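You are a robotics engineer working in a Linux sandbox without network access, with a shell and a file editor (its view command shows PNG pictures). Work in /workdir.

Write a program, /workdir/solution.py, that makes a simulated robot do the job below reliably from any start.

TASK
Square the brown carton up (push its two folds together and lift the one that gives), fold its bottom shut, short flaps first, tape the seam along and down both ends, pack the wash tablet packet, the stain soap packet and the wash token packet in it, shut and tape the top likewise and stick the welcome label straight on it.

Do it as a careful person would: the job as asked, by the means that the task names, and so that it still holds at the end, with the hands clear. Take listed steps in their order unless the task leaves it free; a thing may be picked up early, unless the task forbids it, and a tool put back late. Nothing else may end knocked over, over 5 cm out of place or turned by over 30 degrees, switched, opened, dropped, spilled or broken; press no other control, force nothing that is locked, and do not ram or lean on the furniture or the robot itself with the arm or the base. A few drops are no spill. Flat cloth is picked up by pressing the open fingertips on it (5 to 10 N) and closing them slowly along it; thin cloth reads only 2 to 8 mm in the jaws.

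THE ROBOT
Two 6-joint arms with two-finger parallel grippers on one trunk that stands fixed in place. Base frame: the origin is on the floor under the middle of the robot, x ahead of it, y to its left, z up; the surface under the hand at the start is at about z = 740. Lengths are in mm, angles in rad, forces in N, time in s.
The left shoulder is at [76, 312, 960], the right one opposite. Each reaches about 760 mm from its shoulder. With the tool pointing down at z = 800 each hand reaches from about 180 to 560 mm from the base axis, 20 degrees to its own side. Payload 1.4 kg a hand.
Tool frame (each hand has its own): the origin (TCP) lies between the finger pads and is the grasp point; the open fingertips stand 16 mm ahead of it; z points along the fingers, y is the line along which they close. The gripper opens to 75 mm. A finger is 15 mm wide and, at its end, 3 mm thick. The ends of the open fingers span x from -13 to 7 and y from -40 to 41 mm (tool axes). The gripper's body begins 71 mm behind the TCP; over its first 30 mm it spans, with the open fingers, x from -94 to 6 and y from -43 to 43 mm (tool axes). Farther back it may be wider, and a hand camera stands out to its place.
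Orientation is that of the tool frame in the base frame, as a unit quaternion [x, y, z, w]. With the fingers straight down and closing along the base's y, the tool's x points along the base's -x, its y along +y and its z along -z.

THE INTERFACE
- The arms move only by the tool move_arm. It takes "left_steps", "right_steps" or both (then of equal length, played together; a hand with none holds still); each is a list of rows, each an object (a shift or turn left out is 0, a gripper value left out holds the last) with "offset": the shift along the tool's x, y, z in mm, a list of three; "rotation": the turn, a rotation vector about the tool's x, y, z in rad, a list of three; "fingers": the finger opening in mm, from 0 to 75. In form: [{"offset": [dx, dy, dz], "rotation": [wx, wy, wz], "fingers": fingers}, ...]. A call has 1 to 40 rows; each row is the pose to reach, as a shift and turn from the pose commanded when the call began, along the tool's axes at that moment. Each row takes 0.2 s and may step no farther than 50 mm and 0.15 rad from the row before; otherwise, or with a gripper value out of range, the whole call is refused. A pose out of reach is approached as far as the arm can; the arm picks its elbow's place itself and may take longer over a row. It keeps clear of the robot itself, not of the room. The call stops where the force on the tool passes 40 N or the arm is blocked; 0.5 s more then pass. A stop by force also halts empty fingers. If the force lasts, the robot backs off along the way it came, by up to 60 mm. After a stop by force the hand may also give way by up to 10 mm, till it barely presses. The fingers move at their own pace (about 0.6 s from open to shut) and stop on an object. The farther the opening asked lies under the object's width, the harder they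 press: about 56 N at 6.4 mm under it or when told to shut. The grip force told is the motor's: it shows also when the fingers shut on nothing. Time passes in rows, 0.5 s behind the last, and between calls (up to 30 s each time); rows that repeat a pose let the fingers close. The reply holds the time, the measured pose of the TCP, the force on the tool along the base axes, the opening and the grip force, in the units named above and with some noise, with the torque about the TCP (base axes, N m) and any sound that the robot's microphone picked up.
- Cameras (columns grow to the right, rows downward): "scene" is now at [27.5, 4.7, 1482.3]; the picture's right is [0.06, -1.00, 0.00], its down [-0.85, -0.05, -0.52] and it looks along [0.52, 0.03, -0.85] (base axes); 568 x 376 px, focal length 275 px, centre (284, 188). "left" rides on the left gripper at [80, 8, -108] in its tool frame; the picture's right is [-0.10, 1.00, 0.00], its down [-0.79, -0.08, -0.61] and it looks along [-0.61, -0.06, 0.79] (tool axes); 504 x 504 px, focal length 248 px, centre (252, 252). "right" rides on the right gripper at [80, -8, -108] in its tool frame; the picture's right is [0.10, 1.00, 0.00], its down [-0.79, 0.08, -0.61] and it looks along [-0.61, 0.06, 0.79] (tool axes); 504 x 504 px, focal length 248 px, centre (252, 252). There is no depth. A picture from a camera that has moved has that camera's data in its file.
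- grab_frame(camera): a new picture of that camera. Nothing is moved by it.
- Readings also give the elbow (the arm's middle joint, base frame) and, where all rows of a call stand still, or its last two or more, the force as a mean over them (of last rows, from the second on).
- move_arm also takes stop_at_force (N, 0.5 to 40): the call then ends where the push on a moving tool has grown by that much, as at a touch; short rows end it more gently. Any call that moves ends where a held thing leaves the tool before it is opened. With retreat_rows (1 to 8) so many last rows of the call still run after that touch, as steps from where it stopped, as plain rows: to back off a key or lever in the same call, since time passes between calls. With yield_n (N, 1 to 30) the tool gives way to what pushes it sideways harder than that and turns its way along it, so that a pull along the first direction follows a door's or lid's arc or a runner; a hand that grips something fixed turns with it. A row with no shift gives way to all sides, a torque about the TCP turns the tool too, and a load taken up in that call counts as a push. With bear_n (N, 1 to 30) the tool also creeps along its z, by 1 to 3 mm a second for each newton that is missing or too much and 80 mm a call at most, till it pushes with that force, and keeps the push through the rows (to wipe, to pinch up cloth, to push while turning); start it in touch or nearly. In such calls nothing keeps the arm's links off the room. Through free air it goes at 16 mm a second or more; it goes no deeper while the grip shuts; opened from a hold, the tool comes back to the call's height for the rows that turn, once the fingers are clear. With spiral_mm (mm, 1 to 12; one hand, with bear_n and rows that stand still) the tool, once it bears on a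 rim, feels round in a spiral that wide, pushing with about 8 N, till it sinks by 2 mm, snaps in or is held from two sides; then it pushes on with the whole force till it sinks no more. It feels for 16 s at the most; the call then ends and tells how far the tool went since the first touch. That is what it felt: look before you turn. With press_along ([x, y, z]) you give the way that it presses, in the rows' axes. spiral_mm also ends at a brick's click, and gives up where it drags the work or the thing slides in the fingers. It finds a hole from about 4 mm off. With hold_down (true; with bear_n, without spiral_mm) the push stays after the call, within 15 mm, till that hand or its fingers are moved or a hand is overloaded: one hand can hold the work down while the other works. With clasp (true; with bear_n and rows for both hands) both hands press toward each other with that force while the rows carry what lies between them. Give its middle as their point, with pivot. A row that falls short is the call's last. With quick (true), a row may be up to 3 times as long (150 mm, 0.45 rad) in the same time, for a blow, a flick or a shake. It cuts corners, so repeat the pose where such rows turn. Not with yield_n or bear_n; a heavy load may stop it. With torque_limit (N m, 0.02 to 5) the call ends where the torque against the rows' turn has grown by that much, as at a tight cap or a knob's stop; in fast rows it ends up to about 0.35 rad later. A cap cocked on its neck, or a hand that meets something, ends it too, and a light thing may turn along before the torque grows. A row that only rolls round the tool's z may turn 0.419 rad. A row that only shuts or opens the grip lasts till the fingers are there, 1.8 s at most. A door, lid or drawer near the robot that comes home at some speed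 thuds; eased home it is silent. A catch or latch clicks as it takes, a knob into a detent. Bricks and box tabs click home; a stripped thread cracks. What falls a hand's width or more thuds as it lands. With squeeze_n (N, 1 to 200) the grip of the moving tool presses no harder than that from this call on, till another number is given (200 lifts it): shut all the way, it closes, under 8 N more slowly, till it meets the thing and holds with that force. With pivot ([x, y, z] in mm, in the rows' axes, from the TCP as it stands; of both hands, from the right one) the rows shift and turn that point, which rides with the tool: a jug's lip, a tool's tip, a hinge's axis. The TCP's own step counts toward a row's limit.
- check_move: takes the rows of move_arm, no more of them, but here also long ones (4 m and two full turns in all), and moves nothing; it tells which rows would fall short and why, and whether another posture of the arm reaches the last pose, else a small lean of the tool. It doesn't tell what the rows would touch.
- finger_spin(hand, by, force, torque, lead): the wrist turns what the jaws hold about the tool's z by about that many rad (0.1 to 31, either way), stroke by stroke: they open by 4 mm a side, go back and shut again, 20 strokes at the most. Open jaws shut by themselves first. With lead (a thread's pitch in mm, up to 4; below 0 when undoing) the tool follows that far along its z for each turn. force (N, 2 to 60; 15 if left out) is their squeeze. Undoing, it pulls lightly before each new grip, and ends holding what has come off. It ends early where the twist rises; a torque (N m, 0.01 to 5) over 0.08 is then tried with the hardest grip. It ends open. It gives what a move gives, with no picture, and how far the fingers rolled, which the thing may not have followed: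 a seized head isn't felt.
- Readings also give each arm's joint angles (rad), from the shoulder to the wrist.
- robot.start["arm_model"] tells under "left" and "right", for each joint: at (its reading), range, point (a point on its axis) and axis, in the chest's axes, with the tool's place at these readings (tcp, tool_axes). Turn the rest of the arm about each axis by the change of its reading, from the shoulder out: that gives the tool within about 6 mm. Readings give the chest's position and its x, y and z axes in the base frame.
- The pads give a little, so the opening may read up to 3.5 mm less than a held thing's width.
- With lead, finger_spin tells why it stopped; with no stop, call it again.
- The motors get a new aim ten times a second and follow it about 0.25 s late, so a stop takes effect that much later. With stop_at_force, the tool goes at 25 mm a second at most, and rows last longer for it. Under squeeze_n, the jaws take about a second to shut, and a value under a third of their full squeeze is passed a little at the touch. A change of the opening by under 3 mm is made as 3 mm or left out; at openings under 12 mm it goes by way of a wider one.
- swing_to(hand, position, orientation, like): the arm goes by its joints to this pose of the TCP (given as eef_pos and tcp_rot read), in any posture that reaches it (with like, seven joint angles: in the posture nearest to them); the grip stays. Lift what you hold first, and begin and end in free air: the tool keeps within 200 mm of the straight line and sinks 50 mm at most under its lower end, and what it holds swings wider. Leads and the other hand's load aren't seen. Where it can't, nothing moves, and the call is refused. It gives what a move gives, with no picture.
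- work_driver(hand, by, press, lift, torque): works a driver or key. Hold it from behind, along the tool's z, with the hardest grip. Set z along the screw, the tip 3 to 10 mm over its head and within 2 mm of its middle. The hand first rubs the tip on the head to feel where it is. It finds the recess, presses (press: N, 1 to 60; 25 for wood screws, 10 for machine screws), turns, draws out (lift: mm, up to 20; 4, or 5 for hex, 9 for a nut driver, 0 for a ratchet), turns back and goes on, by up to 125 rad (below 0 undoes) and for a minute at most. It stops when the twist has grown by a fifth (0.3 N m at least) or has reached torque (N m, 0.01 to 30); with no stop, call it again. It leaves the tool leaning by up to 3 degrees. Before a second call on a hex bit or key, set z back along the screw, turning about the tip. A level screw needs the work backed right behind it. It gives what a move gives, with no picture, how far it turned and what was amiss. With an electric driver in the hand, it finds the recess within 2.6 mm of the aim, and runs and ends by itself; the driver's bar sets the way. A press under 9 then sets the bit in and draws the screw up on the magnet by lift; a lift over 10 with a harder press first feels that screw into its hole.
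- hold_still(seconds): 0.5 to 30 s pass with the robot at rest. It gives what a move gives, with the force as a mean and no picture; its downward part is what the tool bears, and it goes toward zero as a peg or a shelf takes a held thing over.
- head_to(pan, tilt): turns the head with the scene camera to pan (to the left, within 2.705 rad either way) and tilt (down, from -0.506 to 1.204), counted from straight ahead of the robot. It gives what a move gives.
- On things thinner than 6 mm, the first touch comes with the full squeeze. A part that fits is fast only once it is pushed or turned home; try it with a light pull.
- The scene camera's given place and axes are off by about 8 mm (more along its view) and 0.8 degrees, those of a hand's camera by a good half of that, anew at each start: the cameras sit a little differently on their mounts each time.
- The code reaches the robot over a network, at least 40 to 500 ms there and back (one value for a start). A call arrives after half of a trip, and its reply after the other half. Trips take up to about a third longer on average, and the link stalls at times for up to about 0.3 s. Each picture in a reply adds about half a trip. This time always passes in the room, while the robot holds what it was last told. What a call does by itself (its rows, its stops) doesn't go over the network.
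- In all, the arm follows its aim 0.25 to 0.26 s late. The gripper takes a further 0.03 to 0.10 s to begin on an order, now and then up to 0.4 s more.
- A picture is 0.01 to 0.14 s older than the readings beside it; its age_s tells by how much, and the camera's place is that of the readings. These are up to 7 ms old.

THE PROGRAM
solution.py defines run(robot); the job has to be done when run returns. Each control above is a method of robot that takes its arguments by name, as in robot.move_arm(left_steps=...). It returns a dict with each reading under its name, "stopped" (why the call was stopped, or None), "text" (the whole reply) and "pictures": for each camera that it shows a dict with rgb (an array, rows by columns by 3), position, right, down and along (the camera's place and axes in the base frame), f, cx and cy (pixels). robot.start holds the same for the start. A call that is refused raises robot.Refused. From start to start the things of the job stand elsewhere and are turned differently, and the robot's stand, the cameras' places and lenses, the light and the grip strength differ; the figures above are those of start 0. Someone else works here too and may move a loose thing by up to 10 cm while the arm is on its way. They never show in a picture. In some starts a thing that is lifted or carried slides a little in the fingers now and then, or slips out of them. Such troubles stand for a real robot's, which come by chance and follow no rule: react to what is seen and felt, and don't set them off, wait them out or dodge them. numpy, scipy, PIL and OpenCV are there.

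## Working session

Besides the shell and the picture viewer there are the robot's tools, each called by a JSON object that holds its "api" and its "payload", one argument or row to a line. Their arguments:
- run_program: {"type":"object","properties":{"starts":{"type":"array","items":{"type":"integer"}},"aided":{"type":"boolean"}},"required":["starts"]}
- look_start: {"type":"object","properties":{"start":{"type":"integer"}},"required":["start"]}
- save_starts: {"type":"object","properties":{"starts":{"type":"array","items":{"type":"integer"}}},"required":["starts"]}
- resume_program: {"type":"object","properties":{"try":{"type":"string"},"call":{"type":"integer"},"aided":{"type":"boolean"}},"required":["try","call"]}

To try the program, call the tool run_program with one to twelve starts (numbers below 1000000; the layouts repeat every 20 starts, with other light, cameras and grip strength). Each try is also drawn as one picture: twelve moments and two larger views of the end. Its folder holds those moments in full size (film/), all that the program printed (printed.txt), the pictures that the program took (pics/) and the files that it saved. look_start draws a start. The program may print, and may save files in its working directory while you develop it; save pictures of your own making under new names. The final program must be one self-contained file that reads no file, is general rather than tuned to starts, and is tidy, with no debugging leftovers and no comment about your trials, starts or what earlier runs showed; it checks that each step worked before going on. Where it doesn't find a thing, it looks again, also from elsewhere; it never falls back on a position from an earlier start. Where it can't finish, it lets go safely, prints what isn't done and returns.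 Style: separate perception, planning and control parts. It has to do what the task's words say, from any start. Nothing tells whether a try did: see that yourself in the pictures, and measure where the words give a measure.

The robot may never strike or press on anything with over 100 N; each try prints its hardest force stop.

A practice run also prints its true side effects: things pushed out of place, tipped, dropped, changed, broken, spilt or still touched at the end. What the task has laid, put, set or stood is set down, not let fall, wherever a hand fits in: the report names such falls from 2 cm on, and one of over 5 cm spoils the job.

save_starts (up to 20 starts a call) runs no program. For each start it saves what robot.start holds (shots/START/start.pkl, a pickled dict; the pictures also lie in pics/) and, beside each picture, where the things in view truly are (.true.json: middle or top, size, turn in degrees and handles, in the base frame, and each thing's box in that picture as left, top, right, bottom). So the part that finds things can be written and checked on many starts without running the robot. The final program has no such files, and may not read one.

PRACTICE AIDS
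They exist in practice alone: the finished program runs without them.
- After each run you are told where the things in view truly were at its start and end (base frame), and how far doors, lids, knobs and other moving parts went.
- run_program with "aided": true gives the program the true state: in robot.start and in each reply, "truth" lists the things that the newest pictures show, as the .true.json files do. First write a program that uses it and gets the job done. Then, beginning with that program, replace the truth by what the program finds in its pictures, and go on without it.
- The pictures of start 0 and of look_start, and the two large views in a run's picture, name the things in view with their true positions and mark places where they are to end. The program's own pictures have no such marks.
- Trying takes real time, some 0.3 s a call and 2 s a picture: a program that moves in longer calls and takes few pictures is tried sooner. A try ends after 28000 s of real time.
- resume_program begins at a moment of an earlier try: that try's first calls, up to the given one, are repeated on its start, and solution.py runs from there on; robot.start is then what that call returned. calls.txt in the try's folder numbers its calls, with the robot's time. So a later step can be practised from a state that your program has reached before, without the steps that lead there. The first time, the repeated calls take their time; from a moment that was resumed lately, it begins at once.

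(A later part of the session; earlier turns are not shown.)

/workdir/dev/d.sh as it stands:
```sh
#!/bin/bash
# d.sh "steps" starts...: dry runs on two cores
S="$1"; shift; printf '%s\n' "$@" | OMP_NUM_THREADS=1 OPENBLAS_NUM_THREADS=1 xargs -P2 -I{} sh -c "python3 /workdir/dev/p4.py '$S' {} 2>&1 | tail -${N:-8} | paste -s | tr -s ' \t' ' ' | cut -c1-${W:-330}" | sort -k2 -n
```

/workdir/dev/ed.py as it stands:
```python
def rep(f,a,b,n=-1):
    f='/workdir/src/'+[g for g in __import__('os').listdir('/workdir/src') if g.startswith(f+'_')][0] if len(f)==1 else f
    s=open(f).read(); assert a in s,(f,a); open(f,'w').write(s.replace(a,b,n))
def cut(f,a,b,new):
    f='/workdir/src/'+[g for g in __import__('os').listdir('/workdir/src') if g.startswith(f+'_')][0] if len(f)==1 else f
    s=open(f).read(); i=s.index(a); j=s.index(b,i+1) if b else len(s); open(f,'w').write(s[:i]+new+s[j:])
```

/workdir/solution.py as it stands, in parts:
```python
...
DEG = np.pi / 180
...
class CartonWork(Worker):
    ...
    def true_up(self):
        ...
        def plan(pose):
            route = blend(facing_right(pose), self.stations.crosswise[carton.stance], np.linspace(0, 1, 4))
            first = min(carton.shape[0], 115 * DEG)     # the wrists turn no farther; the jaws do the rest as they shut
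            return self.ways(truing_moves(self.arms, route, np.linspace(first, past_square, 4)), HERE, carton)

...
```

```bash
cd /workdir; cp solution_136.py solution.py; sed -n 1,256p src/s_carton.py
```

```text
BENT = 35 * DEG        # a long flap that leans in this far can be pressed flat from above


class CartonWork(Worker):
    """Squaring, turning and folding the carton."""
    fold_height = 5.8       # over the table: the fingertip has to meet the fold's edge, neither under nor over it

    def slide(self, goal, load):
        """Press on the flat or shut carton with both hands and slide it to a place, or some of the way."""
        carton = self.carton

        def plan(pose):
            route = slide_route(carton, pose, goal, self.around(carton), self.scene.table)
            route = route[:max(3, np.searchsorted(np.maximum.accumulate(gap_between(pose, route)[1]), 50 * DEG))]
            moves = max(sliding_moves(self.arms, carton, route), key=lambda pair: self.mark(pair, HERE, carton))
            return self.ways(moves, HERE, carton)

        paths = self.approach(carton, plan)
        self.control.follow(part(paths, 1), 10)
        self.control.follow({arm: dragging(arm, path[1:-1], load) for arm, path in paths.items()}, 10)
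        self.control.lift(self.arms)
        self.scene.poses[carton] = ridden(self.scene.poses[carton], paths, 1, -2)
        self.eyes.confirm(carton, self.arms)

    def slide_flat(self):
        """Slide the flat carton to where both hands can get at its folds."""
        carton, goal = self.carton, self.stations.flat
        for _ in range(6):
            pose = self.scene.poses[carton]
            near = np.less(gap_between(pose, goal), (45, 0.2)).all()
            if near and self.mark(squaring_moves(self.arms), pose, carton) > 0:
                return
            self.slide(goal, 6)

    def square_up(self):
        """Open the flat carton into a tube. Where the hands find no room to open it further, the rest is left to `true_up`."""
        carton = self.carton
        for _ in range(7):
            if carton.flat():
                self.slide_flat()
            cramped = self.mark(squaring_moves(self.arms, carton.shape[0]), self.scene.poses[carton], carton) < -1
            if carton.shape[0] >= (40 if cramped else 58) * DEG:
                return
            self.lift_fold()
            self.eyes.tell_stance(flat_or_open)
        raise Trouble("the carton does not open")

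    def lift_fold(self):
        """Push the two folds together, lift the one that gives, and take it so far over that the tube stays open."""
        carton, control, (left, right) = self.carton, self.control, self.arms
        corner = carton.shape[0]
        paths = self.approach(carton, lambda pose: self.ways(squaring_moves(self.arms, corner), pose, carton))
        pose, angles, lifting = self.scene.poses[carton], squaring_angles(corner), Contact(right)
        outward, hinge = pose[:3, 0], carry(pose, [(LONG - SHORT * np.cos(corner)) / 2, 0, 0])
        control.follow(part(paths, 1), 10)
        control.follow({arm: arm.pressing(path[1], -3 * EZ) for arm, path in paths.items()}, 6)
        bar = shift(0, 0, left.tip()[2] - TABLE) @ paths[left][3]
        arc = shift(0, 0, right.tip()[2] - TABLE + self.fold_height - 3) @ paths[right][3:]
        barring = shift(14 * -outward + 3 * EZ) @ bar, shift(3 * EZ) @ bar, *[left.pressing(bar, -3 * EZ)] * 3
        for held, gap in zip(barring, (14, 10, 6, 2, -5)):
            control.follow({left: held, right: lifting.command(shift(gap * outward) @ arc[0])}, 6)
            lifting.learn(0.8 * (gap > 0))

        def push(k, force, rise=0.0, step=8.0):
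            slope = min(angles[k], 90 * DEG) / 2.5
            inward = -np.cos(slope) * outward - np.sin(slope) * EZ
            control.follow({left: left.pressing(bar, 0.7 * force * outward - 4 * EZ),
                            right: lifting.command(shift(0, 0, rise) @ arc[k], force * inward)}, step)
            lifting.learn(0.6 if angles[k] < 40 * DEG else 0.2)

        def overshot():
            return np.hypot((right.tip() - hinge) @ outward, right.tip()[2] - TABLE) < SHORT - 16

        def start_opening():
            """Lift the fold of the flat carton under a hard push; the folds come nearer to each other only if it opens.

            Returns by how much higher the fingertip should meet the fold if it does not.
            """
            for force in (3, 6, 9):
                push(0, force)
            if overshot():
                return -2.5
            shut = self.span()
            for force, rise in ((12, 4), (13, 12), (14, 22)):
                push(0, force, rise)
            for force in (14, 20):
                push(1, force)
                push(2, 9)
                if self.span() < shut - 3:
                    return -1.5 * overshot()
            return 2.0

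        higher = start_opening() if carton.flat() else 0.0
        if higher:
            push(0, 6, 4)
            push(0, 0, 4)
            self.fold_height = np.clip(self.fold_height + higher, 1, 11)
        else:
            for k in range(3 if carton.flat() else 0, len(angles)):
                push(k, np.interp(angles[k], np.array([30, 45, 60]) * DEG, [9, 5, 4]))
            for k in np.flatnonzero(angles > 70 * DEG)[-2::-1]:
                push(k, 0, step=12)
            carton.expect(corner=(75, 10))
        control.follow({arm: shift(-arm.side * 35 * outward + 25 * EZ) @ arm.pose() for arm in self.arms}, 10)
        self.scene.poses[carton] = pose @ shift(SHORT / 2 * (np.cos(carton.shape[0]) - np.cos(corner)), 0, 0)

    def clasping(self, start, goal, spin=0.0):
        """Each hand's mark and move for taking the carton from start to goal."""
        clasp = Clasp(self.carton, start, goal, spin)
        kinds = [clasp.holding_move] if spin else [clasp.holding_move, clasp.shoving_move]
        marked = [[(self.mark([move], HERE, self.carton), move) for move in (kind(arm) for kind in kinds)] for arm in self.arms]
        return zip(*(max(options, key=lambda option: option[0]) for options in marked))

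    def clasp(self, goal, spin=0.0):
        """Take the carton between both hands to a place, spinning it about the line between them."""
        carton, control, openings = self.carton, self.control, {}

        def plan(pose):
            _, moves = self.clasping(pose, goal, spin)
            openings.update({move.arm: move.opening for move in moves})
            return self.ways(moves, HERE, carton)

        def pressed(arm, which, force):
            tips = [place(paths[hand][which] @ TIP) for hand in (arm, arm.other)]
            return arm.pressing(paths[arm][which], force * unit(tips[1] - tips[0]) + EZ)

        def squeezing(which):
            return {arm: pressed(arm, which, squeeze) for arm in self.arms}

        paths = self.approach(carton, plan, openings)
        give = max(gap_between(pressed(arm, np.s_[:], 9), path)[0].max() for arm, path in paths.items())
        squeeze = 9 if spin else 9 * min(1, 45 / give)      # the robot halts an arm that trails its command too far
        control.follow(part(paths, 1), 15)
        control.settle(part(paths, 1), 3)
        control.follow(part(paths, 2), 8)
        control.follow(squeezing(2), 4)
        span = self.span()
        for some in np.array_split(np.arange(3, len(paths[self.left]) - 3), 1 + int(spin)):
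            control.follow(squeezing(some), 12, 0.08)
            if self.span() < span - 18:     # the fingertips have slipped off the walls
                control.follow({arm: shift(0, 0, np.array([0, 40])) @ shift(0, arm.side * 30, 0) @ path[some[-1]] for arm, path in paths.items()}, 10)
                return
        control.follow(squeezing(-3), 5)
        control.follow(part(paths, np.s_[-3:-1]), 6)
        control.follow(part(paths, -1), 15)
        self.scene.poses[carton] = goal

    def shift_shut(self, goal):
        """Take the shut carton to a place, or as far toward it as the hands can turn it at once."""
        carton, pose = self.carton, self.scene.poses[self.carton]
        stages = blend(pose, nearest_like(goal, pose), np.array([1, 0.7, 0.5, 0.3]))
        marks = np.array([sorted(next(self.clasping(pose, stage))) for stage in stages])
        best = np.minimum(marks, [0.0, 0.3]).sum(1).argmax()        # one hand with a good hold is enough
        if marks[best, 0] > HOPELESS:
            self.clasp(stages[best])
            self.eyes.confirm(carton, self.arms)

    def fold_bottom(self):
        if self.carton.shape[1:].max() < 15 * DEG:
            self.stand_up()
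        self.fold_shut()

    def stand_up(self):
        """Tip the open tube so that its bottom flaps point up."""
        if self.carton.stance == "lying":
            self.square_up()
            self.tip_up()
        self.eyes.tell_stance(open_tube)
        if self.carton.stance == "lying":
            raise Trouble("the carton did not stand up")

    def tip_up(self):
        """Lift the lying tube by its near upper flap, over its far edge, until it stands."""
        carton, control, station = self.carton, self.control, self.stations.crosswise["on flaps"]

        def move(pose, arm, goal):
            return tipping_move(arm, carton, tipped(carton, facing_right(pose), goal))

        def mark(way):
            detour = gap_between(way[1], station)[0]
            return self.mark([move(self.scene.poses[carton], *way)], HERE, carton) - detour / 300

        nearer = min(station[0, 3] - 315, inside(self.scene.table, place(station)) - 50)
        goals = shift(np.linspace(0, -nearer, 3), 0, 0) @ station
        arm, goal = max(itertools.product(self.arms, goals), key=mark)
        path = self.approach(carton, lambda pose: self.ways([move(pose, arm, goal)], HERE, carton), 44)[arm]
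        level = np.flatnonzero(gap_between(path[0], path)[1] < 0.1)[-1]
        control.settle({arm: path[0]})
        control.follow({arm: path[1]}, 10)
        control.settle({arm: path[1]})
        control.grip([arm], 26)
        control.grip([arm], 0, squeeze_n=2)     # lightly, so that the flap does not bend
        control.follow({arm: path[2:level + 1]}, 8)
        control.grip([arm], 0, squeeze_n=200)
        carton.stance, carton.shape[0], self.scene.poses[carton] = "on flaps", np.pi - carton.shape[0], goal
        control.follow({arm: path[level:-1]}, 10, 0.06)
        control.grip([arm], 50)
        control.follow({arm: path[-1]})

    def turn_over(self):
        """Stand the carton on its taped bottom; if it slips in the hands, it may come to rest on an end wall first."""
        carton, station = self.carton, self.stations.flipping

        def ease(pose):
            return min(next(self.clasping(pose, nearest_like(station, pose), spin)))

        for _ in range(4):
            self.eyes.tell_stance(half_shut)
            if carton.stance == "on bottom":
                return
            spin = np.pi if carton.stance == "on flaps" else np.pi / 2
            for slack in (0.1, 0.3, 0.6, 1.0):
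                if ease(self.scene.poses[carton]) > ease(station) - slack:
                    break
                self.shift_shut(station)
            self.clasp(nearest_like(station, self.scene.poses[carton]), spin)
        raise Trouble("the carton does not turn over")

    def turn_by_flap(self, goal):
        """Take the carton to a place by one of its upright long flaps."""
        carton, control = self.carton, self.control

        def plan(pose):
            route = slide_route(carton, pose, nearest_like(goal, pose), self.around(carton), self.scene.table)
            moves = [flap_carrying_move(arm, carton, route) for arm in self.arms]
            return self.ways([max(moves, key=lambda move: self.mark([move], HERE, carton))], HERE, carton)

        (arm, path), = self.approach(carton, plan, 50).items()
        control.follow({arm: path[1]}, 12)
        control.settle({arm: path[1]})
        control.grip([arm], 0, squeeze_n=200)
        control.follow({arm: shift(0, 0, 3) @ path[1:-1]}, 12, 0.08)
        control.settle({arm: path[-2]})
        control.grip([arm], 50)
        control.follow({arm: path[-1]})
        self.scene.poses[carton] = path[-2] @ inv(path[1]) @ self.scene.poses[carton]
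        self.eyes.locate(carton)

    def bring(self, goal, moves, facing):
        """See to it that the standing carton is near a station and that some moves can be done on it."""
        carton = self.carton
        for _ in range(4):
            pose = self.scene.poses[carton]
            distance, angle = gap_between(pose, nearest_like(goal, pose))
            if distance < 40 and angle < 0.15 and (self.mark(moves, facing(pose) @ carton.middle(), carton)
                                                   > self.mark(moves, goal @ carton.middle(), carton) - 0.25):
                return
            if carton.shape[[1, 3]].max() < 20 * DEG:
                self.turn_by_flap(goal)
            else:
                self.shift_shut(goal)

    def crosswise(self):
        stance = self.carton.stance
        self.bring(self.stations.crosswise[stance], crosswise_moves(self.arms, stance), facing_right)
```

```bash
cd /workdir; sed -n 327,372p src/s_carton.py; cat src/w_run.py src/u_tape.py
```

```text
    def fold_long_flap(self, arm):
        """Bend the long flap on a hand's side deep in; it springs back about half way."""
        carton, control = self.carton, self.control
        paths = self.approach_carton(long_flap_moves(arm), facing_ahead)
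        push, back, work = paths[arm], paths[arm.other], facing_ahead(self.scene.poses[carton]) @ carton.middle()
        outward, hinge = arm.side * work[:3, 1], carry(work, [0, arm.side * (SHORT + BOARD) / 2, LONG_HINGE])
        control.follow({arm: push[1], arm.other: blend(back[0], back[1], 0.9)}, 10)
        control.settle({arm: push[1], arm.other: back[1]}, 3)
        force, backing = 2.5, 1.0
        for _ in range(30):     # each hand pushes only square to the card, so that it does not slide on it
            inward, up = (hinge - arm.tip()) @ outward, (arm.tip() - hinge)[2]
            angle = np.arctan2(inward, up) + 12 * DEG
            if angle > 99 * DEG or force > 11:
                break
            way, along = -np.cos(angle) * outward - np.sin(angle) * EZ, np.cos(angle) * EZ - np.sin(angle) * outward
            tip = hinge + np.clip(np.hypot(inward, up), np.interp(angle, [55 * DEG, 95 * DEG], [53, 44]), 55) * along
            hand = moved_to(blend(push[1], push[-1], np.clip(angle / (90 * DEG), 0, 1)), tip) @ inv(TIP)
            control.follow({arm: arm.pressing(hand, force * way),
                            arm.other: arm.other.pressing(back[1], (backing + 1.2 * force * np.cos(angle)) * outward - EZ)}, 7)
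            force = max(force + 0.13 * (tip - arm.tip()) @ way, 0)
            backing += 0.1 * (place(back[1] @ TIP) - arm.other.tip()) @ outward
        control.follow({arm: shift(0, 0, 4) @ arm.pose(), arm.other: back[0]}, 8)
        control.follow({arm: [shift(y * outward + z * EZ) @ push[-1] for y, z in ((3, 25), (21, 55), (48, 85))]}, 10)
        flap = self.long_flap(arm)
        carton.shape[flap], carton.doubt[flap] = 48 * DEG, 10 * DEG
        self.eyes.confirm(carton, self.arms)
        if self.gauge_long_flap(arm) < BENT:
            raise Trouble("a long flap has not stayed bent")

    def gauge_long_flap(self, arm):
        """Note how far the latest pictures show the long flap on a hand's side to be folded."""
        carton, flap = self.carton, self.long_flap(arm)
        behind = self.scene.outlines([carton])
        carton.shape[flap] = long_flap_fold(self.eyes.views, carton, self.scene.poses[carton], flap, behind)
        return carton.shape[flap]


def ridden(pose, paths, first, last):
    """Where a thing gets to that lies under the fingertips of both hands while they go along their paths."""
    def line(k):
        a, b = (place(path[k] @ TIP) for path in paths.values())
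        return frame((a + b) / 2, EZ, b - a)
    return line(last) @ inv(line(first)) @ pose


class Job(PacketWork, TapeWork, LabelWork):
    """The steps in their order. Each checks its result and can be begun again after trouble."""

    def steps(self):
        packing = [("pack the " + packet.name, functools.partial(self.pack, packet)) for packet in PACKETS]
        return [("find the things", self.eyes.survey), ("make room", self.make_room),
                ("square the carton up", self.square_up), ("fold the bottom shut", self.fold_bottom),
                ("tape the bottom", self.tape_seam), ("turn the carton over", self.turn_over), *packing,
                ("fold the top shut", self.fold_shut), ("tape the top", self.tape_seam),
                ("put the tape gun back", self.return_gun), ("stick the label on", self.stick_label)]

    def make_room(self):
        self.stations = Stations(self.scene, self.arms, self.carton)
        self.clear_packets()

    def attempt(self, name, step):
        """Do a step, beginning it again after trouble. Returns whether it is done."""
        self.scene.body_room = BODY_ROOM
        for again in range(7):
            try:
                if again:
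                    self.recover()
                if self.stations and set(self.eyes.review()) & set(PACKETS):
                    self.clear_packets()
                step()
                return True
            except Exception as trouble:
                print("Trouble (%s): %s." % (name, trouble))
                self.scene.body_room += 8 * ("robot's body" in str(trouble))
        return False

    def let_go(self):
        """Get the hands off the work and put down what they hold, but for the label. Returns what they have lost."""
        control, lost = self.control, []
        for arm in self.arms:
            if arm.emptied():
                lost.append(arm.holding)
                arm.holding = None
            if clearance(arm.balls(), self.scene.blocks()) < 15:
                control.ease_off(arm, None if arm.holding else {arm: max(arm.width, 20)})
        for arm in self.arms:
            if arm.holding not in (None, PEELED):
                with contextlib.suppress(Trouble):
                    control.travel(arm.other, rest_pose(arm.other))
                self.put_back(arm)
        return lost

    def recover(self):
        """Free the hands and look for the things again."""
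        for thing in self.let_go():
            try:
                self.eyes.locate(thing)
            except Trouble:
                if thing is GUN:        # a packet may have fallen into the carton
                    raise
        if self.stations:
            with contextlib.suppress(Trouble):      # a step that may have tipped the carton looks for it in all stances
                pose = self.eyes.locate(self.carton)
                folded = self.carton.shape[[2, 4]].min() > 45 * DEG
                if folded and not seam_taped(self.eyes.views, pose @ self.carton.middle()):
                    for arm in self.arms:
                        self.gauge_long_flap(arm)

    def withdraw(self):
        """Leave the hands empty and clear of everything."""
        for action in (self.let_go, functools.partial(self.eyes.stand_back, rest_pose, OPEN)):
            try:
                action()
            except Exception as trouble:
                print("Trouble (clear the hands): %s." % trouble)


def run(robot):
    job = Job(robot)
    steps = job.steps()
    while steps and job.attempt(*steps[0]):
        del steps[0]
    job.withdraw()
    print("Not done: %s." % ", ".join(name for name, _ in steps) if steps else "Done.")


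class TapeWork(CartonWork):
    """Taping a seam."""

    def tape_seam(self):
        """Tape the upper seam; a second strip goes over one that was heard to fail."""
        carton = self.carton
        if not self.right.holding:
            self.fold_shut()
            self.fetch_gun()
        try:
            sound = self.lay_strip() or self.lay_strip()
            self.put_back(self.right)
            self.eyes.locate(carton)
            if not seam_taped(self.eyes.views, self.scene.poses[carton] @ carton.middle()):
                raise Trouble("the tape does not cover the seam")
        except Trouble:
            carton.expect(long=(65, 25))
            raise
        if not sound:
            raise Trouble("the tape does not reach down both ends in one piece")

    def fetch_gun(self):
        """Take the gun in the grip for taping; it has to be turned round on the table for that."""
        arm, scene = self.right, self.scene
        if self.mark([wielding_move(arm)], scene.poses[GUN], GUN) < -0.5:
            getting_there = functools.partial(self.carrying_mark, arm, GUN)
            self.carry_low(arm, GUN, regrip_spot(arm, scene, self.stations.taken, getting_there))
            self.eyes.confirm(GUN, [arm])
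        path = self.approach(GUN, lambda pose: self.ways([wielding_move(arm)], pose, GUN), GUN.opening)[arm]
        self.take(arm, GUN, path[1])
        self.eyes.note_grip(arm)
        self.control.follow({arm: path[0]}, 10)

    def return_gun(self):
        home = self.taken_from[GUN][0]
        for _ in range(3):
            if np.less(gap_between(self.scene.poses[GUN], home), (15, 0.15)).all():
                return
            self.carry_low(self.right, GUN, home)
            self.eyes.confirm(GUN, [self.right])
        raise Trouble("the tape gun is not back in its place")

    def hold_flaps_down(self):
        """Press both long flaps flat with the left hand's fingers astride the seam."""
        carton, control, arm = self.carton, self.control, self.left
        astride = taping_moves(self.arms)[1]
        path = self.approach_carton([astride], facing_ahead, OPEN)[arm]
        fingers = Contact(arm)
        control.settle({arm: path[0]}, 3)
        control.follow({arm: shift(0, 0, 35) @ path[1]}, 10)
        control.follow({arm: fingers.command(shift(0, 0, 15) @ path[1], -8 * EZ)}, 6, fingers={arm: (OPEN, 50)})
        for force in (12, 12, HOLDING_FORCE):
            fingers.learn()
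            control.follow({arm: fingers.command(path[1], -force * EZ)}, 6)
        carton.expect(long=(89, 2))
        self.eyes.glance(carton, [arm])

    def shift_hold(self, move):
        """Take the left hand to another hold on the carton while the roller holds it."""
        control, left = self.control, self.left
        path = move.path(facing_ahead(self.scene.poses[self.carton]) @ self.carton.middle(), self.around(self.carton))
        control.lift([left], 40)
        control.travel(left, path[0], 0, step=25)
        control.follow({left: path[1]}, 10)
        control.follow({left: left.pressing(path[1], -move.push * EZ)}, 8)

    def check_grip(self):
        """Allow for a little sliding of the gun in the fingers; after more, it has to be laid down and taken anew."""
        arm, meant = self.right, self.right.grip
        self.eyes.gauge_grip(arm)
        if gap_between(meant, arm.grip)[1] > 11 * DEG:
            if arm.margin(hovering(self.taken_from[GUN][-1] @ arm.grip[None], 70)).min() < 0.1:
                arm.grip = blend(meant, arm.grip, 0.3)
            raise Trouble("the tape gun has slid in the fingers")

    def lay_strip(self):
        """Lay a strip up the far end, along the seam and down the near end, and cut it. True if it sounded right."""
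        carton, control, (left, right) = self.carton, self.control, self.arms
        self.hold_flaps_down()
        lane = facing_ahead(self.scene.poses[carton]) @ carton.middle() @ LANE
        beside, behind = taping_moves(self.arms)[2:]
        control.travel(right, lane @ gun_in_lane(*STROKE[0]) @ right.grip, step=25)
        self.check_grip()
        stroke = Stroke(control, lane)
        for _ in range(2):
            stroke.roll(*STROKE[0])
        stroke.up_far_end()
        if not stroke.heard("rip"):
            raise Trouble("the tape does not stick")
        self.shift_hold(beside)
        for along in np.linspace(-90, 106, 12):
            stroke.roll(*on_top(along), (0, -ROLLING_FORCE))
        self.shift_hold(behind)
        along_top = stroke.heard("rip")
        stroke.down_near_end()
        sound = stroke.heard("rip") > along_top and not stroke.heard("snap")
        stroke.cut()
        control.lift([left], 50)
        control.travel(left, rest_pose(left))
        return sound
```

```bash
cd /workdir/dev; python3 - <<'E'
from ed import *
rep('s','''        for _ in range(4):
            skew = np.pi / 2 - carton.shape[0]
            if abs(skew) < 5.5 * DEG:
                return
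            past_square = np.pi / 2 + np.clip(skew, -10 * DEG, 10 * DEG)
''','''        beyond = 0.0        # the card springs back, so the hands take it past square, and farther if that was too little
        for _ in range(4):
            skew = np.pi / 2 - carton.shape[0]
            if abs(skew) < 5.5 * DEG:
                return
            beyond = np.clip(np.clip(skew, -10 * DEG, 10 * DEG) + beyond * (beyond * skew > 0), -20 * DEG, 20 * DEG)
''')
rep('s','np.linspace(first, past_square, 4)','np.linspace(first, np.pi / 2 + beyond, 4)')
E
python3 tidy.py; python3 lint.py ../solution.py; grep -n "past_square" ../solution.py; wc ../solution.py; cp ../solution.py ../solution_147.py; N=3 W=200 ./d.sh 20 10 12 2>&1 | tail -20; cmp ../solution.py ../solution_147.py
```

```text
3098 lines; left long:
unused outline {'change'}
unused reshape {'change'}
unused carry_low {'pose'}
unused drag_packet {'pose'}
never used run
['    r, g, b = np.moveaxis(np.log(rgb + 12), -1, 0)', '    return np.dstack([tone(rgb), 0.6 * np.log(np.maximum(rgb[..., 0] - rgb[..., 1], 0) + 12)])', 'def flat_or_open(views, table, behind, last):']
  3097  19440 158637 ../solution.py
 gun [ 433 -402 7] [ 470 -425 52] FAIL stick the label on the label is not on the carton find_label<smooth_label<stick_label<<module> calls 427
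 gun [ 501 -535 -4] [ 470 -550 41] FAIL stick the label on the label is not on the carton find_label<smooth_label<stick_label<<module> calls 445
```

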